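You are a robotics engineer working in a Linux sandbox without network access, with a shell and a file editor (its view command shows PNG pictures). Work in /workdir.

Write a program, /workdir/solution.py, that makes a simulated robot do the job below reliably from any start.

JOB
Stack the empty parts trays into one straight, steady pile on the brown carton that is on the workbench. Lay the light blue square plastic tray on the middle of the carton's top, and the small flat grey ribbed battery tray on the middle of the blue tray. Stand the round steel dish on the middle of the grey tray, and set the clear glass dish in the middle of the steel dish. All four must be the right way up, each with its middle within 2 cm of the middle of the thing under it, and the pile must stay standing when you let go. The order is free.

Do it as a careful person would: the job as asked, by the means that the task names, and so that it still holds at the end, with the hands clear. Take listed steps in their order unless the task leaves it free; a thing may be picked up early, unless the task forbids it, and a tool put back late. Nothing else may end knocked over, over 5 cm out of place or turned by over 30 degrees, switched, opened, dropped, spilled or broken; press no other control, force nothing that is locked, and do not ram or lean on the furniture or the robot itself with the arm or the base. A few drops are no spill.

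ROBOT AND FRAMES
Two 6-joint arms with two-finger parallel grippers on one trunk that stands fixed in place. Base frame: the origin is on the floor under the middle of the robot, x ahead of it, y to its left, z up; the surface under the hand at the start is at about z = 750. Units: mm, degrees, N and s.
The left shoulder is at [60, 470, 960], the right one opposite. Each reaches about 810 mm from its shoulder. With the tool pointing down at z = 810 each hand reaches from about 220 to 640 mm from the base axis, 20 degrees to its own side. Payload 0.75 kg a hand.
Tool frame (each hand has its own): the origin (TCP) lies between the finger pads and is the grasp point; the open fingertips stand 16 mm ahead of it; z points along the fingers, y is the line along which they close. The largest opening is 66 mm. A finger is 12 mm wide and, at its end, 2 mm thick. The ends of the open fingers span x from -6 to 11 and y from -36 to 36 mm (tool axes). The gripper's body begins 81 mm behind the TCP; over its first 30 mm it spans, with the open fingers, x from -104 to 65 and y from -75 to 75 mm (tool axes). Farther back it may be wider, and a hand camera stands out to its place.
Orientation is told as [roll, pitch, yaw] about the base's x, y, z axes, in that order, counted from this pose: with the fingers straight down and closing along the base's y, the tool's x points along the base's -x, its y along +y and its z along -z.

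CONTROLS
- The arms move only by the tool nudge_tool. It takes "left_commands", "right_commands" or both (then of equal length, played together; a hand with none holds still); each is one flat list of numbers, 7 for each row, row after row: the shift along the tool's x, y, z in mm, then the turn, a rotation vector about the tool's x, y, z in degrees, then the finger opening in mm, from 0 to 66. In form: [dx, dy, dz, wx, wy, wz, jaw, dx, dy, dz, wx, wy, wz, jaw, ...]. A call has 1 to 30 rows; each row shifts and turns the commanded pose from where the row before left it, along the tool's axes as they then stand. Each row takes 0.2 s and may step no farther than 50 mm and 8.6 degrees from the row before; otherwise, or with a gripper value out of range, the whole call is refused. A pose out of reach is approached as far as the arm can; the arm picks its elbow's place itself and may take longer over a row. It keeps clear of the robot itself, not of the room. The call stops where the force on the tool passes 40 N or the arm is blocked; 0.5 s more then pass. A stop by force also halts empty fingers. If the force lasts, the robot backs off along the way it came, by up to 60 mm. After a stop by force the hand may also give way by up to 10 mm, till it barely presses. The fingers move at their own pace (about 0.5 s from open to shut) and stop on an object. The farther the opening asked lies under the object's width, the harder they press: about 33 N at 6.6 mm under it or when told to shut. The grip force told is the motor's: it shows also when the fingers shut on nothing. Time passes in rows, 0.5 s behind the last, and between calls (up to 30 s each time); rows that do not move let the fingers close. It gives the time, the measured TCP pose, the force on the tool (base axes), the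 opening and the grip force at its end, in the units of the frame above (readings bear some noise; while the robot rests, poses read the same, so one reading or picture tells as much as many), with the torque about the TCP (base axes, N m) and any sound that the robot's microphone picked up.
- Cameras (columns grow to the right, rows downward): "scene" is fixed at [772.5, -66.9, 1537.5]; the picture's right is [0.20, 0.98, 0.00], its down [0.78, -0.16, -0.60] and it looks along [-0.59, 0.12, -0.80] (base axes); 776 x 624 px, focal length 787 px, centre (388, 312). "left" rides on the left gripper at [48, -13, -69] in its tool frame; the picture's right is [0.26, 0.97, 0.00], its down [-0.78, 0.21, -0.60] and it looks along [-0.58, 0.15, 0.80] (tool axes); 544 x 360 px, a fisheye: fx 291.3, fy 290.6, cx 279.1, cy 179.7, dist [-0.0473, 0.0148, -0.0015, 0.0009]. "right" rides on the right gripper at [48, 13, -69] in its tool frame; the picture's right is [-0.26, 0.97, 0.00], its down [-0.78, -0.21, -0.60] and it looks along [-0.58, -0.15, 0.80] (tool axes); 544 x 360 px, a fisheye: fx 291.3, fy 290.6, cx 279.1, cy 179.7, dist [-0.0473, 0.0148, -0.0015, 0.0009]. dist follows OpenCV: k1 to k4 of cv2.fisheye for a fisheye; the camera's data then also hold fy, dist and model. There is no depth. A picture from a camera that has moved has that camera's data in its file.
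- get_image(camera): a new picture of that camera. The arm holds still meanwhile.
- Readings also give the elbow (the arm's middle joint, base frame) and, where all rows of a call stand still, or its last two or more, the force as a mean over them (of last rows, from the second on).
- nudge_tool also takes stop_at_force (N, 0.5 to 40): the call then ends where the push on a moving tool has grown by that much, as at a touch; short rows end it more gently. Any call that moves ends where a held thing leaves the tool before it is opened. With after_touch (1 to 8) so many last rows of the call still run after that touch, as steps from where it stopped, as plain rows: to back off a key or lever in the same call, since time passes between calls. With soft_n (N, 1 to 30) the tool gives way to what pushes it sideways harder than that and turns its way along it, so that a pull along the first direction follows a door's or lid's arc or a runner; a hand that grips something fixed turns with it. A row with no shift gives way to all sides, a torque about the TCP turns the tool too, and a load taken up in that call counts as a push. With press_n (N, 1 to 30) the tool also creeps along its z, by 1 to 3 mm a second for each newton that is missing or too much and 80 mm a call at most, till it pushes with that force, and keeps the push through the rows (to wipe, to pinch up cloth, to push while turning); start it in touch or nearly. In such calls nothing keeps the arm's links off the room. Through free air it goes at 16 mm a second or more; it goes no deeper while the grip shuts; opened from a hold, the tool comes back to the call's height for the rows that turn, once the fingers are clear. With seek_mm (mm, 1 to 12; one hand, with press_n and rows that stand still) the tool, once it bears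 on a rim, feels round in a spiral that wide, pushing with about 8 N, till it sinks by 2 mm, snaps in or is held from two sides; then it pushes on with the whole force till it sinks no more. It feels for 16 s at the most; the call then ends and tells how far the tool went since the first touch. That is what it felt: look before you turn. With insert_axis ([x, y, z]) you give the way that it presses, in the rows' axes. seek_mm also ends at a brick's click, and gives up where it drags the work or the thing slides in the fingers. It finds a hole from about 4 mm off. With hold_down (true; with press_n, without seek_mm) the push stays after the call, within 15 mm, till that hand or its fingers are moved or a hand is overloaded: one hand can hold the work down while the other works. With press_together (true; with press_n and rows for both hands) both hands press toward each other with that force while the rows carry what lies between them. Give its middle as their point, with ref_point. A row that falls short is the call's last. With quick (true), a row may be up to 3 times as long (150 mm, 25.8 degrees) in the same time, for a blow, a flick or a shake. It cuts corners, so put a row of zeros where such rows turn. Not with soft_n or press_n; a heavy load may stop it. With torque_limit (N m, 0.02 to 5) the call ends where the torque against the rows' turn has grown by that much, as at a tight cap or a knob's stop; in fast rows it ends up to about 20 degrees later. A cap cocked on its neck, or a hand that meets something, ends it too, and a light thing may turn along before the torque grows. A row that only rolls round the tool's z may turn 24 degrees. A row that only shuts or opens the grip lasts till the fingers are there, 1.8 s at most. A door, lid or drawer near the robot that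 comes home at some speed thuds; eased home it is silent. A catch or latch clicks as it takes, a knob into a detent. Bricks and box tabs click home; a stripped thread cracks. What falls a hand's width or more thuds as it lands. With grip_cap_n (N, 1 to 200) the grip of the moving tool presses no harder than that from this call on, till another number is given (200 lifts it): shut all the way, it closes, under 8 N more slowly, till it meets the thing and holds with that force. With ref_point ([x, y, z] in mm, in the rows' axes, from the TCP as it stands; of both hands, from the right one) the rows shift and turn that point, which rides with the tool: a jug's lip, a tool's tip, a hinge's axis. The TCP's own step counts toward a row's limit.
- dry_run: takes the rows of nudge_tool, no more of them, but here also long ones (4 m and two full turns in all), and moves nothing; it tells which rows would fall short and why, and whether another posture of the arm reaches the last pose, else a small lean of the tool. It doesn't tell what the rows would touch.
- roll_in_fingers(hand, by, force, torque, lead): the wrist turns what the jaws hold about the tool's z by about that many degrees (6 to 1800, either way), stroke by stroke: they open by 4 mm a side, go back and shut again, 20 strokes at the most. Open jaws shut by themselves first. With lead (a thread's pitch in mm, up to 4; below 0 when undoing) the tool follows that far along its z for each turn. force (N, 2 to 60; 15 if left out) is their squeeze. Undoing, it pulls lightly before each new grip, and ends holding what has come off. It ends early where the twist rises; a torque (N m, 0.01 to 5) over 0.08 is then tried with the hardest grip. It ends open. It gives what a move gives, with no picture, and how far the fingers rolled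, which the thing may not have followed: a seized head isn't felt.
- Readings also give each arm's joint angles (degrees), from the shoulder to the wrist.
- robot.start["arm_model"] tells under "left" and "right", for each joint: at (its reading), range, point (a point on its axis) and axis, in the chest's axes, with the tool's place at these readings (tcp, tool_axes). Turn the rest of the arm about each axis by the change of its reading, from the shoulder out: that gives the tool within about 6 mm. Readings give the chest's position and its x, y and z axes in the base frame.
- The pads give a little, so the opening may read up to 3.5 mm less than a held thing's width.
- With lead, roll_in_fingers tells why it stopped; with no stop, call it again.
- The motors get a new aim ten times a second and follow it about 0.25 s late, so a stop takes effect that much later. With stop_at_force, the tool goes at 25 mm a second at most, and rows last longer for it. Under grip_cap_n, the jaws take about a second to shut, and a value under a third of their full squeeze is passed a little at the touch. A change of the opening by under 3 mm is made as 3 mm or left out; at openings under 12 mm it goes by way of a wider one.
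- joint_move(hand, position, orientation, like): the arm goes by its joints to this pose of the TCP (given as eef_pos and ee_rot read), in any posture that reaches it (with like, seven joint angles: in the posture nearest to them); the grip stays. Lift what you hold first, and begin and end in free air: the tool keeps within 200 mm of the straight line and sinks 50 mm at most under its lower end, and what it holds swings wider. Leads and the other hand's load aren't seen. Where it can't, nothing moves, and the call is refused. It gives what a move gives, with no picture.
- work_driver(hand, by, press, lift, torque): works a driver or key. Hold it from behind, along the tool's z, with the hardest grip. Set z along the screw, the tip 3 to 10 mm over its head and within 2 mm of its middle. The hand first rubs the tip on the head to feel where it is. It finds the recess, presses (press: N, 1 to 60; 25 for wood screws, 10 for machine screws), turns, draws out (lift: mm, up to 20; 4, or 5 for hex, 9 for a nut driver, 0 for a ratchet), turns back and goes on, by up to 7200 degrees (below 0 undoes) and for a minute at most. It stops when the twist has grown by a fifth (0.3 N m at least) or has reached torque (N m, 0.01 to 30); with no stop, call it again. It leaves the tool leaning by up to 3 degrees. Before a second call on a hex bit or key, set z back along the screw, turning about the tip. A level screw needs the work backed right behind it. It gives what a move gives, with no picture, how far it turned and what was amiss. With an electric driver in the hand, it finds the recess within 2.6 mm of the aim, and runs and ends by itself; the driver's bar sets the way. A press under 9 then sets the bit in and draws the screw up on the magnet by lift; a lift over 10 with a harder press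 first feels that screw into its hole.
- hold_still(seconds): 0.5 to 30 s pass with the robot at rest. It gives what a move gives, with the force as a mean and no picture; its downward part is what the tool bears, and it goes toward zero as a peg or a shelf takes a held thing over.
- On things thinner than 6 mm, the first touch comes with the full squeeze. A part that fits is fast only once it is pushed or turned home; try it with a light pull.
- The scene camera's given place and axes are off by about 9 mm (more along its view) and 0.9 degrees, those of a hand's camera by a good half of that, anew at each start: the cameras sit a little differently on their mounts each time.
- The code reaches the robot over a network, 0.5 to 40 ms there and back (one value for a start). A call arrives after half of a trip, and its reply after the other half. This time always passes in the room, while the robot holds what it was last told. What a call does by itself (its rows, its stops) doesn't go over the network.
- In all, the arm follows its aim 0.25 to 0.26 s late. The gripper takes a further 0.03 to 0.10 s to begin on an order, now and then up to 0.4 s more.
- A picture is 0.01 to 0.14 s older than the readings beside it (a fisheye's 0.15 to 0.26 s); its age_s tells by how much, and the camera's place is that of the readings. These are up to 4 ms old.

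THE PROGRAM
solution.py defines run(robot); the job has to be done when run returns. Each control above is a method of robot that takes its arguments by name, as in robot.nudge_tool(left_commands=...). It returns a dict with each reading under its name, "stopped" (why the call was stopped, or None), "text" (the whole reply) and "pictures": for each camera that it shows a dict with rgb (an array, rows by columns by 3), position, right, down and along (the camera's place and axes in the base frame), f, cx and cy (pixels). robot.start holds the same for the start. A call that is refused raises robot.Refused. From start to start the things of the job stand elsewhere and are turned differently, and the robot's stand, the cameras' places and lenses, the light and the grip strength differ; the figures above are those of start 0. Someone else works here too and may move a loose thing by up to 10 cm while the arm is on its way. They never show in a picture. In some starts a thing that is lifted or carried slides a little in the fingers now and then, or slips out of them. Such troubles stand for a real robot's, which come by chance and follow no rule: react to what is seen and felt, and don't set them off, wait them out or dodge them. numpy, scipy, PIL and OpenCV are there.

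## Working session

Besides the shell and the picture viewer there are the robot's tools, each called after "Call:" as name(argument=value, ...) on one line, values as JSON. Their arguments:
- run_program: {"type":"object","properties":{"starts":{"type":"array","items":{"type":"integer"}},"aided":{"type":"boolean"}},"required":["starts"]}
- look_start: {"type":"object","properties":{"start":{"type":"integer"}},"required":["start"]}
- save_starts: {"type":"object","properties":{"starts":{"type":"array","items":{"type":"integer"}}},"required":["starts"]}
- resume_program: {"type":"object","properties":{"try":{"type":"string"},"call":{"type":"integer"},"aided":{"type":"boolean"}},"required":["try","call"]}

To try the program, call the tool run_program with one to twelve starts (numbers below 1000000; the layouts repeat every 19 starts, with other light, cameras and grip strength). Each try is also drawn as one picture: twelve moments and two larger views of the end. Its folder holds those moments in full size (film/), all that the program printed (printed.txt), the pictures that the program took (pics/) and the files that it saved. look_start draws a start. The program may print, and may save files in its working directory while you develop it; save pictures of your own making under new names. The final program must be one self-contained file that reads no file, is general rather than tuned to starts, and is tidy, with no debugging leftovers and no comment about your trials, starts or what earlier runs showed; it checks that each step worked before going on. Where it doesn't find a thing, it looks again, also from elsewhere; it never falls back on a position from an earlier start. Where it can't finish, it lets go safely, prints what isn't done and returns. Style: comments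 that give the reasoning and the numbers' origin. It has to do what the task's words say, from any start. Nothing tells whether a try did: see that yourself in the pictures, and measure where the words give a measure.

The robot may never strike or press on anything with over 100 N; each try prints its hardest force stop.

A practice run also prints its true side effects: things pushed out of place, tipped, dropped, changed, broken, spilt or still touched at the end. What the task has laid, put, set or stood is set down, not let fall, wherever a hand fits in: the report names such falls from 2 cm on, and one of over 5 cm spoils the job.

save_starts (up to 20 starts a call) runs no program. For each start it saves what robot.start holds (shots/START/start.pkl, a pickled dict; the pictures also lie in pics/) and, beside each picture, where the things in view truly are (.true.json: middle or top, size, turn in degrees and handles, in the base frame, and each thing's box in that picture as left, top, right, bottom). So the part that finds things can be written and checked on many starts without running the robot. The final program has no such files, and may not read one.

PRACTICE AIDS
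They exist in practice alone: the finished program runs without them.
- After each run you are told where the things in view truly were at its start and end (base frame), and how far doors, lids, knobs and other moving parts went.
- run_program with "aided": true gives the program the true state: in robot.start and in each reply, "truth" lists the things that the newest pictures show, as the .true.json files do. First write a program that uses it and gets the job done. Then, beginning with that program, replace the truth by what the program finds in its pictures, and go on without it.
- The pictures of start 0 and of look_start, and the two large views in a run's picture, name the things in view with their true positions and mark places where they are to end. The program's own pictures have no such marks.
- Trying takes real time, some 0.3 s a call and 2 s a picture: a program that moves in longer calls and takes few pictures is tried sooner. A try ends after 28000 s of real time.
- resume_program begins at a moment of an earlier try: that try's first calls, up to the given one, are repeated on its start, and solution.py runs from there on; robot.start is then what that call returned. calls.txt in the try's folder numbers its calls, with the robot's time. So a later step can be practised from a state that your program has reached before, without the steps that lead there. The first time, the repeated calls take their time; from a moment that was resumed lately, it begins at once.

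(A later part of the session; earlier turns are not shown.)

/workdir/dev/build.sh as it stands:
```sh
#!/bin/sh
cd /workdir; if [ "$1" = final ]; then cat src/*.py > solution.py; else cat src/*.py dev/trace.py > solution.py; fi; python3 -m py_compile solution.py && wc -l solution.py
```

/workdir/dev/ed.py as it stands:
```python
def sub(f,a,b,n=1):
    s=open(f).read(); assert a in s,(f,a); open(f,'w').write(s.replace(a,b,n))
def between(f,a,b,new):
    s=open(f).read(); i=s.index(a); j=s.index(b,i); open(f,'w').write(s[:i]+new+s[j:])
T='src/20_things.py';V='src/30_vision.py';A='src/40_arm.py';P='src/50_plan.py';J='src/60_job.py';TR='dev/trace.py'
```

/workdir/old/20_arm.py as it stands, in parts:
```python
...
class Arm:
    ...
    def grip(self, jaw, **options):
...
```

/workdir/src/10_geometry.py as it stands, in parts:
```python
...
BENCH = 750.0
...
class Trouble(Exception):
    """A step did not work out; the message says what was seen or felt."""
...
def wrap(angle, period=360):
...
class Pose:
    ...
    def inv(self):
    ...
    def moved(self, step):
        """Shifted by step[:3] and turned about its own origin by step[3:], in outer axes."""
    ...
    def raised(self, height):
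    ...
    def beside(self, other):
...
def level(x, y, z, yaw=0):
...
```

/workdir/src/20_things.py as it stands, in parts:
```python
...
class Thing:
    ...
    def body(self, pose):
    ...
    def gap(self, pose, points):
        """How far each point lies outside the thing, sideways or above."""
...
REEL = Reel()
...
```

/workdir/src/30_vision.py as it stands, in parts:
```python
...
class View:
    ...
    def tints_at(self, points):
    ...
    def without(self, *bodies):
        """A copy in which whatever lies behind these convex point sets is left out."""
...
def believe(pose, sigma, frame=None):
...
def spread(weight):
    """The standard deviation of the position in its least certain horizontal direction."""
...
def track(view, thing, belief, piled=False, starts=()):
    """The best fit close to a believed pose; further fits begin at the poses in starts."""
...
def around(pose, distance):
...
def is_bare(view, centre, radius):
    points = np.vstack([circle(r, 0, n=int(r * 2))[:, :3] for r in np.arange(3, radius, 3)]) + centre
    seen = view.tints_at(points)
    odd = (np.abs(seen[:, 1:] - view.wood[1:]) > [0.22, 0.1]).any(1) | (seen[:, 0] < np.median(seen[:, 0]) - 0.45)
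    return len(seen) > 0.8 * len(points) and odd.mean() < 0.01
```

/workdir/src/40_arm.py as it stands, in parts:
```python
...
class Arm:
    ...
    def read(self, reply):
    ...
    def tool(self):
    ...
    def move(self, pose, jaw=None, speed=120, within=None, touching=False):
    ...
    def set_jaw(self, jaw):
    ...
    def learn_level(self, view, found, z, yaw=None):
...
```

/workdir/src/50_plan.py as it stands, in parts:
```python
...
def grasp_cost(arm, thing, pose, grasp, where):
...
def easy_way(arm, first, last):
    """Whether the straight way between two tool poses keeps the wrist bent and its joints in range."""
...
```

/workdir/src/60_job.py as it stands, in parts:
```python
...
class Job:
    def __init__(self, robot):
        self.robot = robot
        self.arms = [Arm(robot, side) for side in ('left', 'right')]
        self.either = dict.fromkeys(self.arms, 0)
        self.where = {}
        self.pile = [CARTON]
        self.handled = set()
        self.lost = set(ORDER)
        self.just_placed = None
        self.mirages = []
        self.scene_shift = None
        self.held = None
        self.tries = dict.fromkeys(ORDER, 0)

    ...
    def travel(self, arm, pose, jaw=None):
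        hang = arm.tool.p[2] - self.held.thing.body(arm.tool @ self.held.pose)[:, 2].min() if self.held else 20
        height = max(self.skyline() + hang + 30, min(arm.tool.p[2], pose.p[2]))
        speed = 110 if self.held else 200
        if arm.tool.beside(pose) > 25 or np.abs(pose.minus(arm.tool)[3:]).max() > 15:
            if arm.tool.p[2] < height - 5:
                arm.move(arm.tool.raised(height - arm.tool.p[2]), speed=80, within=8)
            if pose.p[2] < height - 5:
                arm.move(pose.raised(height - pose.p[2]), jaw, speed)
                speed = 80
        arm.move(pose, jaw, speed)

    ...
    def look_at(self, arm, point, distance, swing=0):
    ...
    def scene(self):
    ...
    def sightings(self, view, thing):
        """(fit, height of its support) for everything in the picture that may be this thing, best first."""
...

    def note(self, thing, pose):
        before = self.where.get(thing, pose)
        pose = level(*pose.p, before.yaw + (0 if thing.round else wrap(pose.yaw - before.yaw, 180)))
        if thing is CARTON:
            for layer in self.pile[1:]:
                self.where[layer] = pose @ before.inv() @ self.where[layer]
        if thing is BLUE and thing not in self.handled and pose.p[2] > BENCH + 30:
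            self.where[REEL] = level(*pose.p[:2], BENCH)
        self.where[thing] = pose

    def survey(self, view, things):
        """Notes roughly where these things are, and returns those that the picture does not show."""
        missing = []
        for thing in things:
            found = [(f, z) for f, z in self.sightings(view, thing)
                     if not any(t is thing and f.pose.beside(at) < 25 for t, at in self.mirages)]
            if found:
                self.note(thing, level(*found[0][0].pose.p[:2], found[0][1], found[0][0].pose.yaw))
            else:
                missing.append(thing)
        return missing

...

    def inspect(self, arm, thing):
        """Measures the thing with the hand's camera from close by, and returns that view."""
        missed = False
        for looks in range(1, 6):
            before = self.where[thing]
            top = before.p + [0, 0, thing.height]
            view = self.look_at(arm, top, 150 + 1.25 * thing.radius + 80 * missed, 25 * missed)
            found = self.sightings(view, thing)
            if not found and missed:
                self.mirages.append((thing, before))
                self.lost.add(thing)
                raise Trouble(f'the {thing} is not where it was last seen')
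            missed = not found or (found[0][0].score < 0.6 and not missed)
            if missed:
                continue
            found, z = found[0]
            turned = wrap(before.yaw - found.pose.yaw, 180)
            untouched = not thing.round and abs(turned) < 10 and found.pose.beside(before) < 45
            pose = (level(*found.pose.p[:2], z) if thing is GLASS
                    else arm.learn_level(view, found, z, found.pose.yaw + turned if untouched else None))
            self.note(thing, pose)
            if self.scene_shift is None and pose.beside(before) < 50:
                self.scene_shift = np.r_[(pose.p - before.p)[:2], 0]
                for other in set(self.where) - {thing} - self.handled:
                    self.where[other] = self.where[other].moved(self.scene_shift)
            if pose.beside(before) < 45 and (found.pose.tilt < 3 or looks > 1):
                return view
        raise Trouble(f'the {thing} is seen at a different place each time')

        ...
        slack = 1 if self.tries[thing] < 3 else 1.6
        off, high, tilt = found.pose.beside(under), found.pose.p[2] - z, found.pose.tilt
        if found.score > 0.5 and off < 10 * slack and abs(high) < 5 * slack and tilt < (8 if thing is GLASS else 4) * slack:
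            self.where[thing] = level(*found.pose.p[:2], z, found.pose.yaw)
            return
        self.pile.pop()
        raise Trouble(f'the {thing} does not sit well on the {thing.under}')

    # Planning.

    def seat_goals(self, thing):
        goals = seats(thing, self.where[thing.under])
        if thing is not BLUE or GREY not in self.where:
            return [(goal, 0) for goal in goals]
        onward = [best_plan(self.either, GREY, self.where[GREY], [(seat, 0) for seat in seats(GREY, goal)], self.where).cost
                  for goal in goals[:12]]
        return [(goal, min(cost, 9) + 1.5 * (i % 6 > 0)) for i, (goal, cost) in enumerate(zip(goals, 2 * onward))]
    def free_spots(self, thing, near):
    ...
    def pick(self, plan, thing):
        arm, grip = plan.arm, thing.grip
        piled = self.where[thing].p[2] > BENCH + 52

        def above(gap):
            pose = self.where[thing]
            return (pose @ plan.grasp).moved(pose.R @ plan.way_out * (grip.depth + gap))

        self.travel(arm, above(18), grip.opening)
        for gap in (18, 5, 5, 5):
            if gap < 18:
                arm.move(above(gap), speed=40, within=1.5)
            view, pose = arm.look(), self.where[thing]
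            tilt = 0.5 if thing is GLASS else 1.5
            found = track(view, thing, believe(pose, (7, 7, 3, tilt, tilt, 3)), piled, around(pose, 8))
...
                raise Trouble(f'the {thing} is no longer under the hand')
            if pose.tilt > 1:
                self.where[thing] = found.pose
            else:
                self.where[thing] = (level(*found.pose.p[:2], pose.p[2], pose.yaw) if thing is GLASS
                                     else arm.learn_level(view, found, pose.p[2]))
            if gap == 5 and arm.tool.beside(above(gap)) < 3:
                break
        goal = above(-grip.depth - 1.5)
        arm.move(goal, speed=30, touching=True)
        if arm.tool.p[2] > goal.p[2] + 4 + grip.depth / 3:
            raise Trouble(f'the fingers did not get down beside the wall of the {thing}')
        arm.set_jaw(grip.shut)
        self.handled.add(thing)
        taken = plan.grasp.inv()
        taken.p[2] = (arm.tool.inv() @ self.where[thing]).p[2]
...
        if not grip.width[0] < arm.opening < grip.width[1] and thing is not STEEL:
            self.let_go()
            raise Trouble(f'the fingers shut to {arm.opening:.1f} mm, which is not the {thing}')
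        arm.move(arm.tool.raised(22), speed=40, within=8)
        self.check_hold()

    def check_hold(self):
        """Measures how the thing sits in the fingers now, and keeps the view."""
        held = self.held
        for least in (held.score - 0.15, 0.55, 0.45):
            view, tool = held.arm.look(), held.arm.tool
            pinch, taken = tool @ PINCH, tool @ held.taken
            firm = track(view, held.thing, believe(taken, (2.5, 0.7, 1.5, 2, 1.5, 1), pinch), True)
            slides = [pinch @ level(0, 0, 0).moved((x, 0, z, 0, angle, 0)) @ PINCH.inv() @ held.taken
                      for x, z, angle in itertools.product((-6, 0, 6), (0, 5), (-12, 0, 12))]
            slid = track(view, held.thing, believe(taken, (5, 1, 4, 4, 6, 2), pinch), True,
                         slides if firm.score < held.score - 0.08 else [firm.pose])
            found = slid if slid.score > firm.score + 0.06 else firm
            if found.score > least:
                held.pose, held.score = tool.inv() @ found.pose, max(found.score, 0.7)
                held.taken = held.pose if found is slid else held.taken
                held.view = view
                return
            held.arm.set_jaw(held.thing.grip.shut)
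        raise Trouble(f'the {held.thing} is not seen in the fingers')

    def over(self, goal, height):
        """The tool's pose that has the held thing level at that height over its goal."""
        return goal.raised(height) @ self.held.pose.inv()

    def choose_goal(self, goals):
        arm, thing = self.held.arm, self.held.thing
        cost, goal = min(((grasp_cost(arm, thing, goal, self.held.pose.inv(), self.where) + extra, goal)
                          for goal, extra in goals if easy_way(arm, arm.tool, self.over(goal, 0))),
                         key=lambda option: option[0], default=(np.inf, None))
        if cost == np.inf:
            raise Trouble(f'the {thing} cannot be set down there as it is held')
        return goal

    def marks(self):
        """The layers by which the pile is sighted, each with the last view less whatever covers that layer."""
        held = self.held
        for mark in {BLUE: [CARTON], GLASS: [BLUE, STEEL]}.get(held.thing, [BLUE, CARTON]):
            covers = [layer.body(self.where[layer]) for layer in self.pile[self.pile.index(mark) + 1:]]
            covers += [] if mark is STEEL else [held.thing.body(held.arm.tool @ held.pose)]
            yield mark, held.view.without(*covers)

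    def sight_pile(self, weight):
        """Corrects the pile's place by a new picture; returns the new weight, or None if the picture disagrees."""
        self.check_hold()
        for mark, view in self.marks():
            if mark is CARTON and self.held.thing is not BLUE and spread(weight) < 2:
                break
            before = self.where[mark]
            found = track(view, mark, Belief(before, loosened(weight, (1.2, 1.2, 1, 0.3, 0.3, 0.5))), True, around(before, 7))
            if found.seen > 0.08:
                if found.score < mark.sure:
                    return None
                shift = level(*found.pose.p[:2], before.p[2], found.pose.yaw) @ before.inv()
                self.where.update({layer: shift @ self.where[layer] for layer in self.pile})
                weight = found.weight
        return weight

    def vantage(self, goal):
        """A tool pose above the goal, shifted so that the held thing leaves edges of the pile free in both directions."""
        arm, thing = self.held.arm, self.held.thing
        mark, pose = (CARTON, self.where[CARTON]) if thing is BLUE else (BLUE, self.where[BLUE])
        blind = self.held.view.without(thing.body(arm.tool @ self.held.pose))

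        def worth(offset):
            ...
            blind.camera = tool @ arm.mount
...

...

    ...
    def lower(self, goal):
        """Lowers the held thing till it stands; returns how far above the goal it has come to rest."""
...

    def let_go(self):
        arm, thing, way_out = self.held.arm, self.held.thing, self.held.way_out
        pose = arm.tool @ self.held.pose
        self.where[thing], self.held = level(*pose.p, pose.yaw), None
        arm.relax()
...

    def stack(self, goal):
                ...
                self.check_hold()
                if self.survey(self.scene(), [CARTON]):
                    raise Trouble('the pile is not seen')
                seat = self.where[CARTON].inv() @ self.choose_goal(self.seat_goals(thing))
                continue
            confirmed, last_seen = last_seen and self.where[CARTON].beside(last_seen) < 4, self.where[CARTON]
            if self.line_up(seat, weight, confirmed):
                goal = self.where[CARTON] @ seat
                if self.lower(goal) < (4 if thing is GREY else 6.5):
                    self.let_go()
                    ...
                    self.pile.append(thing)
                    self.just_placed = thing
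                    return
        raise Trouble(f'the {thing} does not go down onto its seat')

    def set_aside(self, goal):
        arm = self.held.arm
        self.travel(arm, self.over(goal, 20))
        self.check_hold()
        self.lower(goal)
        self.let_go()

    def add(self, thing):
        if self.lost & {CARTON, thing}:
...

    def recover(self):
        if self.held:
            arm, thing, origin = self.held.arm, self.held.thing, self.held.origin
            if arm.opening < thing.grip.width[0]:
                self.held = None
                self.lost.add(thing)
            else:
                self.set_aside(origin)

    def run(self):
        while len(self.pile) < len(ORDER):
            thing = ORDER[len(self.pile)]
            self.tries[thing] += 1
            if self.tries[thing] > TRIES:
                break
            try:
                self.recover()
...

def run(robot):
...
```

View /tmp/m.png

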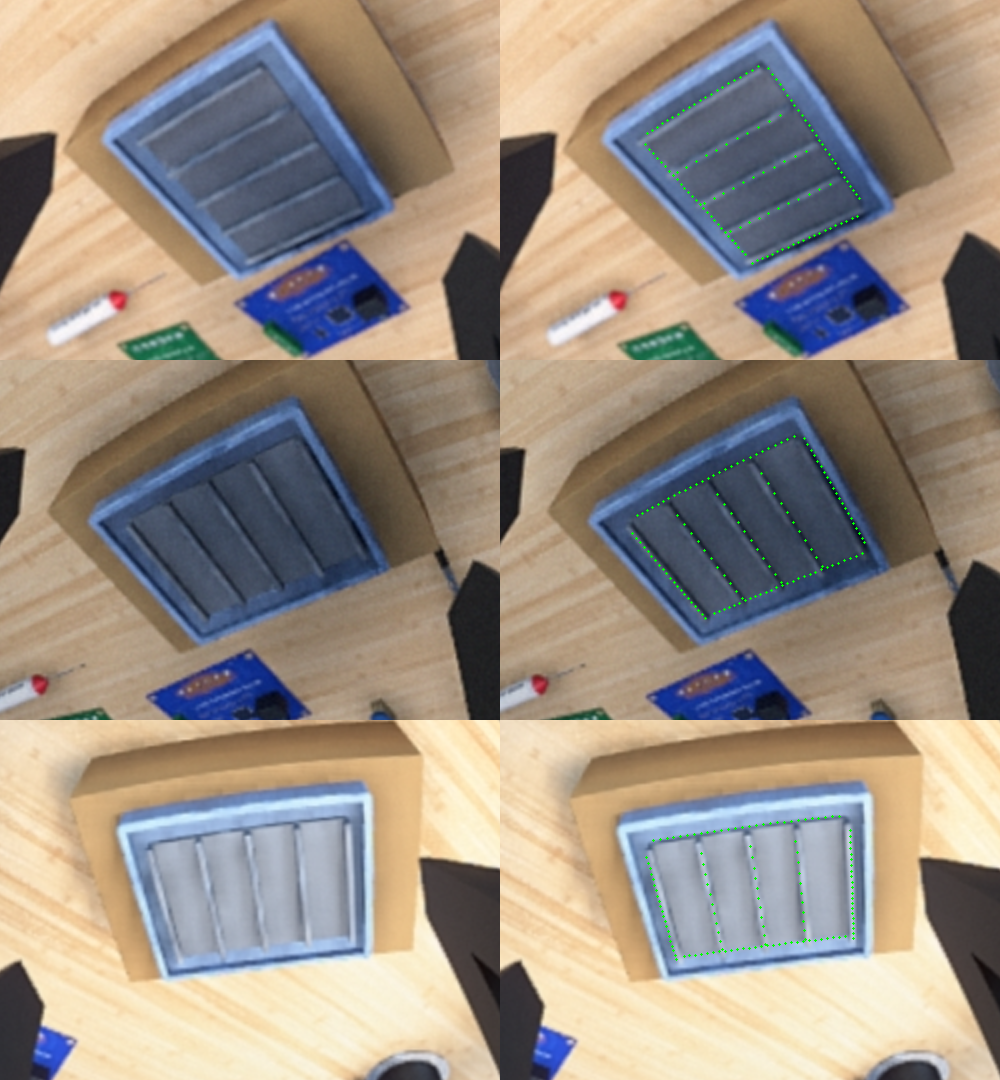

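```bash
cd /workdir && python3 - <<'EOF'
exec(open('dev/ed.py').read())
between(V,'    seen = view.tints_at(points)\n','MOUNT' if 0 else '    return len(seen) > 0.8','''    seen = view.tints_at(points)
    if len(seen) < 0.8 * len(points):
        return False
    odd = (np.abs(seen[:, 1:] - view.wood[1:]) > [0.22, 0.1]).any(1) | (seen[:, 0] < np.median(seen[:, 0]) - 0.45)
''')
sub(V,"    return len(seen) > 0.8 * len(points) and odd.mean() < 0.01","    return odd.mean() < 0.01")

between(J,'    def note(','    def survey(','''    def note(self, thing, pose):
        before = self.where.get(thing, pose)
        pose = pose @ level(0, 0, 0, wrap(before.yaw - pose.yaw) - (0 if thing.round else wrap(before.yaw - pose.yaw, 180)))
        if thing is CARTON:
            self.shift_pile(pose @ before.inv())
        if thing is BLUE and thing not in self.handled and pose.p[2] > BENCH + 30:
            self.where[REEL] = level(*pose.p[:2], BENCH)
        self.where[thing] = pose

    def shift_pile(self, shift):
        self.where.update({layer: shift @ self.where[layer] for layer in self.pile if layer in self.where})

''')
between(J,'    def inspect(self','    # Planning.','''    def settle(self, arm, view, thing, found, z, yaw=None):
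        """Notes the thing's pose from a close view; what is known to stand level also corrects the arm's readings."""
        if z >= BENCH + CARTON.height and found.pose.tilt > 3:
            self.note(thing, found.pose)
        elif z >= BENCH + CARTON.height:
            self.note(thing, level(*found.pose.p, found.pose.yaw))
        elif thing is GLASS:
            self.note(thing, level(*found.pose.p[:2], z))
        else:
            self.note(thing, arm.learn_level(view, found, z, yaw))

    def inspect(self, arm, thing, swing=0):
        """Measures the thing with the hand's camera from close by, and returns that view."""
        missed = False
        for looks in range(1, 6):
            before = self.where[thing]
            top = before.p + [0, 0, thing.height]
            view = self.look_at(arm, top, 150 + 1.25 * thing.radius + 80 * missed, swing + 25 * missed)
            found = self.sightings(view, thing)
            if not found and missed:
                self.mirages.append((thing, before))
                self.lost.add(thing)
                raise Trouble(f'the {thing} is not where it was last seen')
            missed = not found or (found[0][0].score < 0.6 and not missed)
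            if missed:
                continue
            found, z = found[0]
            turned = wrap(before.yaw - found.pose.yaw, 180)
            untouched = not thing.round and abs(turned) < 10 and found.pose.beside(before) < 45
            self.settle(arm, view, thing, found, z, found.pose.yaw + turned if untouched else None)
            step = (self.where[thing].p - before.p) * [1, 1, 0]
            if self.scene_shift is None and np.linalg.norm(step) < 50:
                self.scene_shift = step
                for other in set(self.where) - {thing} - self.handled:
                    self.where[other] = self.where[other].moved(step)
            if np.linalg.norm(step) < 45 and (found.pose.tilt < 3 or looks > 1):
                return view
        raise Trouble(f'the {thing} is seen at a different place each time')

    def inspect_pile(self, arm):
        """Measures every layer that shows, and takes the top one off the list unless it sits well."""
        for swing in (0, -25):
            view = self.inspect(arm, CARTON, swing)
            for i, layer in enumerate(self.pile[1:], 1):
                rest = view.without(*(upper.body(self.where[upper]) for upper in self.pile[i + 1:]))
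                pose, tilt = self.where[layer], 4 if layer is GLASS else 1.5
                found = track(rest, layer, believe(pose, (4, 4, 2, tilt, tilt, 3)), True, around(pose, 6))
                top = layer is self.pile[-1]
                if self.sits_well(layer, found) if top else found.score > 0.6 and found.seen > 0.35 and layer is not GREY:
                    self.where[layer] = level(*found.pose.p[:2], pose.p[2], found.pose.yaw)
                    if top:
                        return
            if self.pile == [CARTON]:
                return
        top = self.pile.pop()
        raise Trouble(f'the {top} does not sit well on the {top.under}')

    def sits_well(self, thing, found):
        under = self.where[thing.under]
        slack = 1 if self.tries[thing] < 3 else 1.6
        off, high = found.pose.beside(under), found.pose.p[2] - under.p[2] - thing.under.seat
        return (found.score > 0.45 and off < 10 * slack and abs(high) < 5 * slack
                and found.pose.tilt < (8 if thing is GLASS else 3.5) * slack)

''')
sub(J,"        self.just_placed = None\n        self.mirages","        self.mirages")
sub(J,"                    self.just_placed = thing\n","")
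between(J,"            if pose.tilt > 1:","            if gap == 5 and","            self.settle(arm, view, thing, found, pose.p[2] if not piled else np.inf)\n")
sub(J,"piled = self.where[thing].p[2] > BENCH + 52","piled = self.where[thing].p[2] > BENCH + 45")
sub(J,'''        arm.move(arm.tool.raised(22), speed=40, within=8)
        self.check_hold()
''','''        arm.move(arm.tool.raised(22), speed=40, within=8)
        self.confirm_hold()
''')
sub(J,'''and keeps the view."""''','''and keeps the view; False if it is not seen there."""''')
sub(J,'''                held.view = view
                return
            held.arm.set_jaw(held.thing.grip.shut)
        raise Trouble(f'the {held.thing} is not seen in the fingers')
''','''                held.view = view
                return True
            held.arm.set_jaw(held.thing.grip.shut)
        return False

    def confirm_hold(self):
        if not self.check_hold():
            raise Trouble(f'the {self.held.thing} is not seen in the fingers')
''')
between(J,'    def choose_goal(','    def marks(','''    def choose_goal(self, goals):
        """The goal that is most comfortable with the present grasp; the first one if none is in reach."""
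        arm, thing = self.held.arm, self.held.thing
        costs = [grasp_cost(arm, thing, goal, self.held.pose.inv(), self.where) + extra
                 if easy_way(arm, arm.tool, self.over(goal, 0)) else np.inf for goal, extra in goals]
        return goals[np.argmin(costs)][0], min(costs) < np.inf

''')
sub(J,'''        self.check_hold()
        for mark, view in self.marks():
            if mark is CARTON and self.held.thing is not BLUE and spread(weight) < 2:
                break
''','''        self.confirm_hold()
        fixed = False
        for mark, view in self.marks():
            if mark is CARTON and fixed:
                break
''')
between(J,"            if found.seen > 0.08:","        return weight\n",'''            if found.seen > 0.08 and found.score > mark.sure:
                self.shift_pile(level(*found.pose.p[:2], before.p[2], found.pose.yaw) @ before.inv())
                weight, fixed = found.weight, spread(found.weight) < 2
            elif found.seen > 0.08 and not fixed:
                return None
''')
sub(J,"blind = self.held.view.without(thing.body(arm.tool @ self.held.pose))","blind = self.held.view.without(thing.body(self.held.view.camera @ arm.mount.inv() @ self.held.pose))")
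sub(J,'''                self.check_hold()
                if self.survey(self.scene(), [CARTON]):
                    raise Trouble('the pile is not seen')
                seat = self.where[CARTON].inv() @ self.choose_goal(self.seat_goals(thing))
''','''                if self.survey(self.scene(), [CARTON]):
                    raise Trouble('the pile is not seen')
                goal, in_reach = self.choose_goal(self.seat_goals(thing))
                if not in_reach:
                    raise Trouble(f'the pile is out of reach as the {thing} is held')
                seat = self.where[CARTON].inv() @ goal
''')
sub(J,"if self.lower(goal) < (4 if thing is GREY else 6.5):","if -6 < self.lower(goal) < (4 if thing is GREY else 6.5):")
between(J,'    def set_aside(','    def add(','''    def set_aside(self, goal):
        self.travel(self.held.arm, self.over(goal, 20))
        self.check_hold()
        if self.lower(goal) < -6:
            self.lower(level(*goal.p[:2], BENCH, goal.yaw))
        self.let_go()

''')
between(J,'    def recover(','    def run(self):','''    def recover(self):
        """Frees the hand: what it still holds goes back where it came from, or to a free spot if that is taken."""
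        if not self.held:
            return
        thing, origin = self.held.thing, self.held.origin
        if self.held.arm.opening < thing.grip.width[0]:
            self.held = None
            self.lost.add(thing)
            return
        goals = [(origin, 100)]
        if CARTON.gap(self.where[CARTON], thing.body(origin)).min() < 5:
            goals += [(level(*spot, yaw), 0) for spot in itertools.islice(self.free_spots(thing, origin.p[:2]), 6)
                      for yaw in range(0, 360, 30)]
        self.set_aside(self.choose_goal(goals)[0])

''')
EOF
sed -n '/def note/,/def shift_pile/p;/def pick/,/def check_hold/p' src/60_job.py
```

```text
    def note(self, thing, pose):
        before = self.where.get(thing, pose)
        pose = pose @ level(0, 0, 0, wrap(before.yaw - pose.yaw) - (0 if thing.round else wrap(before.yaw - pose.yaw, 180)))
        if thing is CARTON:
            self.shift_pile(pose @ before.inv())
        if thing is BLUE and thing not in self.handled and pose.p[2] > BENCH + 30:
            self.where[REEL] = level(*pose.p[:2], BENCH)
        self.where[thing] = pose

    def shift_pile(self, shift):
    def pick(self, plan, thing):
        arm, grip = plan.arm, thing.grip
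        piled = self.where[thing].p[2] > BENCH + 45

        def above(gap):
            pose = self.where[thing]
            return (pose @ plan.grasp).moved(pose.R @ plan.way_out * (grip.depth + gap))

        self.travel(arm, above(18), grip.opening)
        for gap in (18, 5, 5, 5):
            if gap < 18:
                arm.move(above(gap), speed=40, within=1.5)
            view, pose = arm.look(), self.where[thing]
            tilt = 0.5 if thing is GLASS else 1.5
            found = track(view, thing, believe(pose, (7, 7, 3, tilt, tilt, 3)), piled, around(pose, 8))
            if found.score < thing.sure or spread(found.weight) > 3 or found.pose.beside(pose) > 22:
                raise Trouble(f'the {thing} is no longer under the hand')
            self.settle(arm, view, thing, found, pose.p[2] if not piled else np.inf)
            if gap == 5 and arm.tool.beside(above(gap)) < 3:
                break
        goal = above(-grip.depth - 1.5)
        arm.move(goal, speed=30, touching=True)
        if arm.tool.p[2] > goal.p[2] + 4 + grip.depth / 3:
            raise Trouble(f'the fingers did not get down beside the wall of the {thing}')
        arm.set_jaw(grip.shut)
        self.handled.add(thing)
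        taken = plan.grasp.inv()
        taken.p[2] = (arm.tool.inv() @ self.where[thing]).p[2]
        self.held = Hold(arm, thing, self.where[thing], taken, plan.grasp.R.T @ plan.way_out)
        if not grip.width[0] < arm.opening < grip.width[1] and thing is not STEEL:
            self.let_go()
            raise Trouble(f'the fingers shut to {arm.opening:.1f} mm, which is not the {thing}')
        arm.move(arm.tool.raised(22), speed=40, within=8)
        self.confirm_hold()

    def check_hold(self):
```

```bash
cd /workdir && python3 - <<'EOF'
exec(open('dev/ed.py').read())
sub(J,"pose.p[2] if not piled else np.inf)","pose.p[2])")
sub(J,'''        if z >= BENCH + CARTON.height and found.pose.tilt > 3:
            self.note(thing, found.pose)
        elif z >= BENCH + CARTON.height:
            self.note(thing, level(*found.pose.p, found.pose.yaw))
''','''        if z > ON_PILE:
            self.note(thing, found.pose if found.pose.tilt > 3 else level(*found.pose.p, found.pose.yaw))
''')
sub(J,"self.where[thing].p[2] > BENCH + 45","self.where[thing].p[2] > ON_PILE")
sub(J,"PINCH = ","ON_PILE = BENCH + 45\nPINCH = ")
sub(J,'''    def shift_pile(self, shift):
        self.where.update({layer: shift @ self.where[layer] for layer in self.pile if layer in self.where})
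''','''    def shift_pile(self, shift, lowest=0):
        self.where.update({layer: shift @ self.where[layer] for layer in self.pile[lowest:] if layer in self.where})
''')
sub(J,"                    self.where[layer] = level(*found.pose.p[:2], pose.p[2], found.pose.yaw)\n","                    self.shift_pile(level(*found.pose.p[:2], pose.p[2], found.pose.yaw) @ pose.inv(), i)\n")
sub(J,"    def let_go(self):","    def let_go(self, z):")
sub(J,"level(*pose.p, pose.yaw), None","level(*pose.p[:2], z, pose.yaw), None")
sub(J,'''                    self.let_go()
                    self.where[thing].p[2] = goal.p[2]
''','''                    self.let_go(goal.p[2])
''')
sub(J,'''            self.let_go()
            raise''','''            self.let_go(self.held.origin.p[2])
            raise''')
sub(J,'''            self.lower(level(*goal.p[:2], BENCH, goal.yaw))
        self.let_go()''','''            goal = level(*goal.p[:2], BENCH, goal.yaw)
            self.lower(goal)
        self.let_go(goal.p[2])''')
EOF
sh dev/build.sh
```

```text
1205 solution.py
```

Call:
run_program(starts=[4,12,13,14,16,17,18], aided=true)

```text
start 4: the program ran to its end; ended at 289 s after 173 calls; force stops 0; side effects: none; picture: runs/015_start4/film.png
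truly, at the start (base frame, mm): board holder middle [400.0, 370.0, 797.0], turned 180.0 degrees; sensor board carton middle [370.0, 130.0, 775.0], turned -102.0 degrees; battery tray middle [269.0, -7.0, 754.0], turned 180.0 degrees; steel parts dish middle [251.0, -191.0, 763.0], turned -163.0 degrees; glass dish middle [306.0, 264.0, 766.0], turned -14.0 degrees; solder wire dispenser middle [486.0, -28.0, 758.0], turned 2.0 degrees; wire reel middle [400.0, 370.0, 770.0], turned 180.0 degrees; sensor board middle [570.0, -30.0, 756.0], turned -96.0 degrees; controller board middle [570.0, 100.0, 758.0], turned -83.0 degrees; soldering iron cord middle [571.0, -238.0, 757.0]; soldering iron middle [677.0, -140.0, 794.0], turned -90.0 degrees; cross screwdriver middle [590.0, 285.0, 765.0], turned -175.0 degrees; fume extractor switch middle [703.0, -63.0, 883.0], turned to -12.0 degrees (shut -12.0, open 12.0); cartridge fuse middle [495.0, -400.0, 753.0], turned -11.0 degrees
truly, at the end (base frame, mm): board holder middle [374.0, 128.0, 807.0], turned 79.0 degrees; sensor board carton middle [370.0, 130.0, 775.0], turned -102.0 degrees; battery tray middle [372.0, 123.0, 813.0], turned 169.0 degrees; steel parts dish middle [371.0, 123.0, 830.0], turned 8.0 degrees; glass dish middle [371.0, 123.0, 848.0], turned -30.0 degrees; wire reel middle [400.0, 370.0, 770.0], turned 180.0 degrees; cartridge fuse middle [495.0, -400.0, 753.0], turned -11.0 degrees; cartridge fuse middle [495.0, -450.0, 753.0], turned -11.0 degrees; usb stick middle [539.0, -491.0, 754.0], turned -110.0 degrees; leather desk pad middle [374.0, -638.0, 751.0], turned -179.0 degrees; rechargeable battery middle [600.0, -340.0, 757.0], turned 180.0 degrees; rechargeable battery middle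 [580.0, -530.0, 757.0], turned 180.0 degrees; soldering iron cord middle [571.0, -238.0, 757.0]; rechargeable battery middle [600.0, -500.0, 757.0], turned 180.0 degrees; magnifying glass middle [570.0, 600.0, 759.0], turned -160.0 degrees; cross screwdriver middle [590.0, 285.0, 765.0], turned -175.0 degrees
truly, parts that move: fume extractor switch turns from -12 (shut) to 12 (open) degrees: -12 at the start, -12 to -12 on the way, -12 at the end; extractor rotor turns from 0 (shut) to 360 (open) degrees: 0 at the start, 0 to 0 on the way, 0 at the end
Trouble: the blue tray does not go down onto its seat.

start 12: the program ran to its end; ended at 211 s after 136 calls; force stops 0; side effects: none; picture: runs/015_start12/film.png
truly, at the start (base frame, mm): board holder middle [400.0, 270.0, 797.0], turned 180.0 degrees; sensor board carton middle [332.0, 79.0, 775.0], turned -89.0 degrees; battery tray middle [283.0, -163.0, 754.0], turned 180.0 degrees; steel parts dish middle [333.0, -339.0, 763.0], turned -108.0 degrees; glass dish middle [286.0, 246.0, 766.0], turned -4.0 degrees; solder wire dispenser middle [486.0, -128.0, 758.0], turned 2.0 degrees; sensor board middle [570.0, -130.0, 756.0], turned -96.0 degrees; wire reel middle [400.0, 270.0, 770.0], turned 180.0 degrees; fume extractor switch middle [703.0, -163.0, 883.0], turned to -12.0 degrees (shut -12.0, open 12.0); controller board middle [570.0, 0.0, 758.0], turned -83.0 degrees; soldering iron cord middle [571.0, -338.0, 757.0]; soldering iron middle [677.0, -240.0, 794.0], turned -90.0 degrees; extractor rotor middle [728.0, -120.0, 815.0], turned to 0.0 degrees (shut 0.0, open 360.0); fume extractor middle [735.0, -120.0, 824.0], turned -90.0 degrees; cross screwdriver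 middle [590.0, 185.0, 765.0], turned -175.0 degrees; soldering iron stand middle [705.0, -240.0, 779.0], turned 180.0 degrees
truly, at the end (base frame, mm): board holder middle [331.0, 81.0, 807.0], turned -179.0 degrees; sensor board carton middle [332.0, 79.0, 775.0], turned -89.0 degrees; battery tray middle [328.0, 76.0, 813.0], turned 91.0 degrees; steel parts dish middle [328.0, 77.0, 830.0], turned -6.0 degrees; glass dish middle [328.0, 77.0, 848.0], turned -46.0 degrees; wire reel middle [400.0, 270.0, 770.0], turned 180.0 degrees; cartridge fuse middle [495.0, -500.0, 753.0], turned -11.0 degrees; cartridge fuse middle [495.0, -550.0, 753.0], turned -11.0 degrees; magnifying glass middle [570.0, 500.0, 759.0], turned -160.0 degrees; soldering iron cord middle [571.0, -338.0, 757.0]; rechargeable battery middle [600.0, -440.0, 757.0], turned 180.0 degrees; usb stick middle [538.0, -591.0, 754.0], turned -110.0 degrees; solder wire dispenser middle [486.0, -128.0, 758.0], turned 2.0 degrees; leather desk pad middle [374.0, -738.0, 751.0], turned -179.0 degrees; rechargeable battery middle [600.0, -600.0, 757.0], turned 180.0 degrees; rechargeable battery middle [580.0, -630.0, 757.0], turned 180.0 degrees
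truly, parts that move: fume extractor switch turns from -12 (shut) to 12 (open) degrees: -12 at the start, -12 to -12 on the way, -12 at the end; extractor rotor turns from 0 (shut) to 360 (open) degrees: 0 at the start, 0 to 0 on the way, 0 at the end

start 13: the program ran to its end; ended at 245 s after 155 calls; force stops 0; side effects: none; picture: runs/015_start13/film.png
truly, at the start (base frame, mm): board holder middle [500.0, 220.0, 797.0], turned 180.0 degrees; sensor board carton middle [467.0, 5.0, 775.0], turned -165.0 degrees; battery tray middle [455.0, -153.0, 754.0], turned 180.0 degrees; steel parts dish middle [342.0, -262.0, 763.0], turned 90.0 degrees; glass dish middle [321.0, 139.0, 766.0], turned 36.0 degrees; wire reel middle [500.0, 220.0, 770.0], turned 180.0 degrees; solder wire dispenser middle [586.0, -178.0, 758.0], turned 2.0 degrees; sensor board middle [670.0, -180.0, 756.0], turned -96.0 degrees; controller board middle [670.0, -50.0, 758.0], turned -83.0 degrees; soldering iron cord middle [671.0, -388.0, 757.0]
truly, at the end (base frame, mm): board holder middle [468.0, 6.0, 807.0], turned 105.0 degrees; sensor board carton middle [467.0, 5.0, 775.0], turned -165.0 degrees; battery tray middle [468.0, 3.0, 813.0], turned -164.0 degrees; steel parts dish middle [471.0, 3.0, 830.0], turned 176.0 degrees; glass dish middle [471.0, 3.0, 848.0], turned -23.0 degrees; wire reel middle [500.0, 220.0, 770.0], turned 180.0 degrees; magnifying glass middle [670.0, 450.0, 759.0], turned -160.0 degrees; cartridge fuse middle [595.0, -550.0, 753.0], turned -11.0 degrees; solder wire dispenser middle [586.0, -178.0, 758.0], turned 2.0 degrees; cartridge fuse middle [595.0, -600.0, 753.0], turned -11.0 degrees; soldering iron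 cord middle [671.0, -388.0, 757.0]
truly, parts that move: fume extractor switch turns from -12 (shut) to 12 (open) degrees: -12 at the start, -12 to -12 on the way, -12 at the end; extractor rotor turns from 0 (shut) to 360 (open) degrees: 0 at the start, 0 to 0 on the way, 0 at the end
Trouble: the grey tray is no longer under the hand.

start 14: the program ran to its end; ended at 349 s after 206 calls; force stops 0; side effects: none; picture: runs/015_start14/film.png
truly, at the start (base frame, mm): board holder middle [450.0, 270.0, 797.0], turned 180.0 degrees; sensor board carton middle [436.0, 83.0, 775.0], turned 176.0 degrees; battery tray middle [361.0, -81.0, 754.0], turned 180.0 degrees; steel parts dish middle [459.0, -323.0, 763.0], turned 33.0 degrees; glass dish middle [301.0, 45.0, 766.0], turned 87.0 degrees; wire reel middle [450.0, 270.0, 770.0], turned 180.0 degrees; cross screwdriver middle [640.0, 185.0, 765.0], turned -175.0 degrees; solder wire dispenser middle [536.0, -128.0, 758.0], turned 2.0 degrees; controller board middle [620.0, 0.0, 758.0], turned -83.0 degrees; antistatic brush middle [722.0, 110.0, 756.0], turned -172.0 degrees; sensor board middle [620.0, -130.0, 756.0], turned -96.0 degrees; magnifying glass middle [620.0, 500.0, 759.0], turned -160.0 degrees
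truly, at the end (base frame, mm): board holder middle [438.0, 82.0, 807.0], turned 86.0 degrees; sensor board carton middle [436.0, 83.0, 775.0], turned 176.0 degrees; battery tray middle [437.0, 84.0, 813.0], turned 175.0 degrees; steel parts dish middle [440.0, 81.0, 830.0], turned 137.0 degrees; glass dish middle [301.0, 45.0, 766.0], turned 87.0 degrees; wire reel middle [450.0, 270.0, 770.0], turned 180.0 degrees; cartridge fuse middle [545.0, -500.0, 753.0], turned -11.0 degrees; cartridge fuse middle [545.0, -550.0, 753.0], turned -11.0 degrees; magnifying glass middle [620.0, 500.0, 759.0], turned -160.0 degrees; soldering iron cord middle [621.0, -338.0, 757.0]; usb stick middle [588.0, -591.0, 754.0], turned -110.0 degrees; solder wire dispenser middle [536.0, -128.0, 758.0], turned 2.0 degrees; rechargeable battery middle [650.0, -440.0, 757.0], turned 180.0 degrees; leather desk pad middle [424.0, -738.0, 751.0], turned -179.0 degrees; rechargeable battery middle [630.0, -630.0, 757.0], turned 180.0 degrees; rechargeable battery middle [650.0, -600.0, 757.0], turned 180.0 degrees
truly, parts that move: fume extractor switch turns from -12 (shut) to 12 (open) degrees: -12 at the start, -12 to -12 on the way, -12 at the end; extractor rotor turns from 0 (shut) to 360 (open) degrees: 0 at the start, 0 to 0 on the way, 0 at the end; temperature knob turns from 0 (shut) to 240 (open) degrees: 0 at the start, 0 to 0 on the way, 0 at the end; soldering station switch turns from -12 (shut) to 12 (open) degrees: -12 at the start, -12 to -12 on the way, -12 at the end
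Trouble: the glass dish is no longer under the hand.
Trouble: the glass dish is no longer under the hand.
Trouble: the glass dish is no longer under the hand.
Trouble: the glass dish is no longer under the hand.
Trouble: the glass dish is no longer under the hand.
Trouble: the glass dish is no longer under the hand.
Trouble: the glass dish is no longer under the hand.
Trouble: the glass dish is no longer under the hand.
Not done: the glass dish is not on the steel dish.

start 16: the program ran to its end; ended at 224 s after 144 calls; force stops 0; side effects: none; picture: runs/015_start16/film.png
truly, at the start (base frame, mm): board holder middle [450.0, 270.0, 797.0], turned 180.0 degrees; sensor board carton middle [446.0, 24.0, 775.0], turned 105.0 degrees; battery tray middle [446.0, -147.0, 754.0], turned 180.0 degrees; steel parts dish middle [417.0, -275.0, 763.0], turned 124.0 degrees; glass dish middle [293.0, 109.0, 766.0], turned -81.0 degrees; wire reel middle [450.0, 270.0, 770.0], turned 180.0 degrees; solder wire dispenser middle [536.0, -128.0, 758.0], turned 2.0 degrees; sensor board middle [620.0, -130.0, 756.0], turned -96.0 degrees; cross screwdriver middle [640.0, 185.0, 765.0], turned -175.0 degrees; controller board middle [620.0, 0.0, 758.0], turned -83.0 degrees; soldering iron cord middle [621.0, -338.0, 757.0]; fume extractor switch middle [753.0, -163.0, 883.0], turned to -12.0 degrees (shut -12.0, open 12.0); soldering iron middle [727.0, -240.0, 794.0], turned -90.0 degrees; antistatic brush middle [722.0, 110.0, 756.0], turned -172.0 degrees; extractor rotor middle [778.0, -120.0, 815.0], turned to 0.0 degrees (shut 0.0, open 360.0); fume extractor middle [785.0, -120.0, 824.0], turned -90.0 degrees
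truly, at the end (base frame, mm): board holder middle [448.0, 21.0, 807.0], turned 105.0 degrees; sensor board carton middle [446.0, 24.0, 775.0], turned 105.0 degrees; battery tray middle [446.0, 24.0, 813.0], turned -164.0 degrees; steel parts dish middle [448.0, 21.0, 830.0], turned -147.0 degrees; glass dish middle [448.0, 21.0, 848.0], turned -166.0 degrees; wire reel middle [450.0, 270.0, 770.0], turned 180.0 degrees; cartridge fuse middle [545.0, -500.0, 753.0], turned -11.0 degrees; cartridge fuse middle [545.0, -550.0, 753.0], turned -11.0 degrees; magnifying glass middle [620.0, 500.0, 759.0], turned -160.0 degrees; soldering iron cord middle [621.0, -338.0, 757.0]; usb stick middle [588.0, -591.0, 754.0], turned -110.0 degrees; solder wire dispenser middle [536.0, -128.0, 758.0], turned 2.0 degrees; rechargeable battery middle [650.0, -440.0, 757.0], turned 180.0 degrees; leather desk pad middle [424.0, -738.0, 751.0], turned -179.0 degrees; rechargeable battery middle [630.0, -630.0, 757.0], turned 180.0 degrees; rechargeable battery middle [650.0, -600.0, 757.0], turned 180.0 degrees
truly, parts that move: fume extractor switch turns from -12 (shut) to 12 (open) degrees: -12 at the start, -12 to -12 on the way, -12 at the end; extractor rotor turns from 0 (shut) to 360 (open) degrees: 0 at the start, 0 to 0 on the way, 0 at the end; temperature knob turns from 0 (shut) to 240 (open) degrees: 0 at the start, 0 to 0 on the way, 0 at the end

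start 17: the program ran to its end; ended at 190 s after 128 calls; force stops 0; side effects: none; picture: runs/015_start17/film.png
truly, at the start (base frame, mm): board holder middle [450.0, 270.0, 797.0], turned 180.0 degrees; sensor board carton middle [486.0, 39.0, 775.0], turned 89.0 degrees; battery tray middle [399.0, -99.0, 754.0], turned 180.0 degrees; steel parts dish middle [328.0, -250.0, 763.0], turned 170.0 degrees; glass dish middle [371.0, 163.0, 766.0], turned -160.0 degrees; wire reel middle [450.0, 270.0, 770.0], turned 180.0 degrees; cross screwdriver middle [640.0, 185.0, 765.0], turned -175.0 degrees; solder wire dispenser middle [536.0, -128.0, 758.0], turned 2.0 degrees; magnifying glass middle [620.0, 500.0, 759.0], turned -160.0 degrees; controller board middle [620.0, 0.0, 758.0], turned -83.0 degrees; antistatic brush middle [722.0, 110.0, 756.0], turned -172.0 degrees; sensor board middle [620.0, -130.0, 756.0], turned -96.0 degrees; fume extractor switch middle [753.0, -163.0, 883.0], turned to -12.0 degrees (shut -12.0, open 12.0)
truly, at the end (base frame, mm): board holder middle [489.0, 39.0, 807.0], turned 135.0 degrees; sensor board carton middle [486.0, 39.0, 775.0], turned 89.0 degrees; battery tray middle [482.0, 38.0, 813.0], turned -136.0 degrees; steel parts dish middle [481.0, 34.0, 830.0], turned -101.0 degrees; glass dish middle [481.0, 34.0, 848.0], turned 143.0 degrees; wire reel middle [450.0, 270.0, 770.0], turned 180.0 degrees; cartridge fuse middle [545.0, -500.0, 753.0], turned -11.0 degrees; cartridge fuse middle [545.0, -550.0, 753.0], turned -11.0 degrees; soldering iron cord middle [621.0, -338.0, 757.0]; solder wire dispenser middle [536.0, -128.0, 758.0], turned 2.0 degrees; usb stick middle [588.0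, -591.0, 754.0], turned -110.0 degrees; rechargeable battery middle [650.0, -440.0, 757.0], turned 180.0 degrees; leather desk pad middle [424.0, -738.0, 751.0], turned -179.0 degrees
truly, parts that move: fume extractor switch turns from -12 (shut) to 12 (open) degrees: -12 at the start, -12 to -12 on the way, -12 at the end; extractor rotor turns from 0 (shut) to 360 (open) degrees: 0 at the start, 0 to 0 on the way, 0 at the end

start 18: the program ran to its end; ended at 204 s after 137 calls; force stops 0; side effects: none; picture: runs/015_start18/film.png
truly, at the start (base frame, mm): board holder middle [500.0, 320.0, 797.0], turned 180.0 degrees; sensor board carton middle [444.0, 76.0, 775.0], turned 89.0 degrees; battery tray middle [412.0, -94.0, 754.0], turned 180.0 degrees; steel parts dish middle [448.0, -278.0, 763.0], turned -87.0 degrees; glass dish middle [374.0, 256.0, 766.0], turned -60.0 degrees; solder wire dispenser middle [586.0, -78.0, 758.0], turned 2.0 degrees; sensor board middle [670.0, -80.0, 756.0], turned -96.0 degrees; wire reel middle [500.0, 320.0, 770.0], turned 180.0 degrees; soldering iron cord middle [671.0, -288.0, 757.0]; controller board middle [670.0, 50.0, 758.0], turned -83.0 degrees; soldering iron middle [777.0, -190.0, 794.0], turned -90.0 degrees; fume extractor switch middle [803.0, -113.0, 883.0], turned to -12.0 degrees (shut -12.0, open 12.0); cartridge fuse middle [595.0, -450.0, 753.0], turned -11.0 degrees
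truly, at the end (base frame, mm): board holder middle [449.0, 80.0, 807.0], turned 134.0 degrees; sensor board carton middle [444.0, 76.0, 775.0], turned 89.0 degrees; battery tray middle [448.0, 80.0, 813.0], turned -136.0 degrees; steel parts dish middle [449.0, 81.0, 830.0], turned 18.0 degrees; glass dish middle [449.0, 81.0, 848.0], turned -118.0 degrees; wire reel middle [500.0, 320.0, 770.0], turned 180.0 degrees; cartridge fuse middle [595.0, -450.0, 753.0], turned -11.0 degrees; cartridge fuse middle [595.0, -500.0, 753.0], turned -11.0 degrees; leather desk pad middle [474.0, -688.0, 751.0], turned -179.0 degrees; usb stick middle [639.0, -541.0, 754.0], turned -110.0 degrees; magnifying glass middle [670.0, 550.0, 759.0], turned -160.0 degrees; soldering iron cord middle [671.0, -288.0, 757.0]; rechargeable battery middle [700.0, -390.0, 757.0], turned 180.0 degrees
truly, parts that move: fume extractor switch turns from -12 (shut) to 12 (open) degrees: -12 at the start, -12 to -12 on the way, -12 at the end; extractor rotor turns from 0 (shut) to 360 (open) degrees: 0 at the start, 0 to 0 on the way, 0 at the end
```

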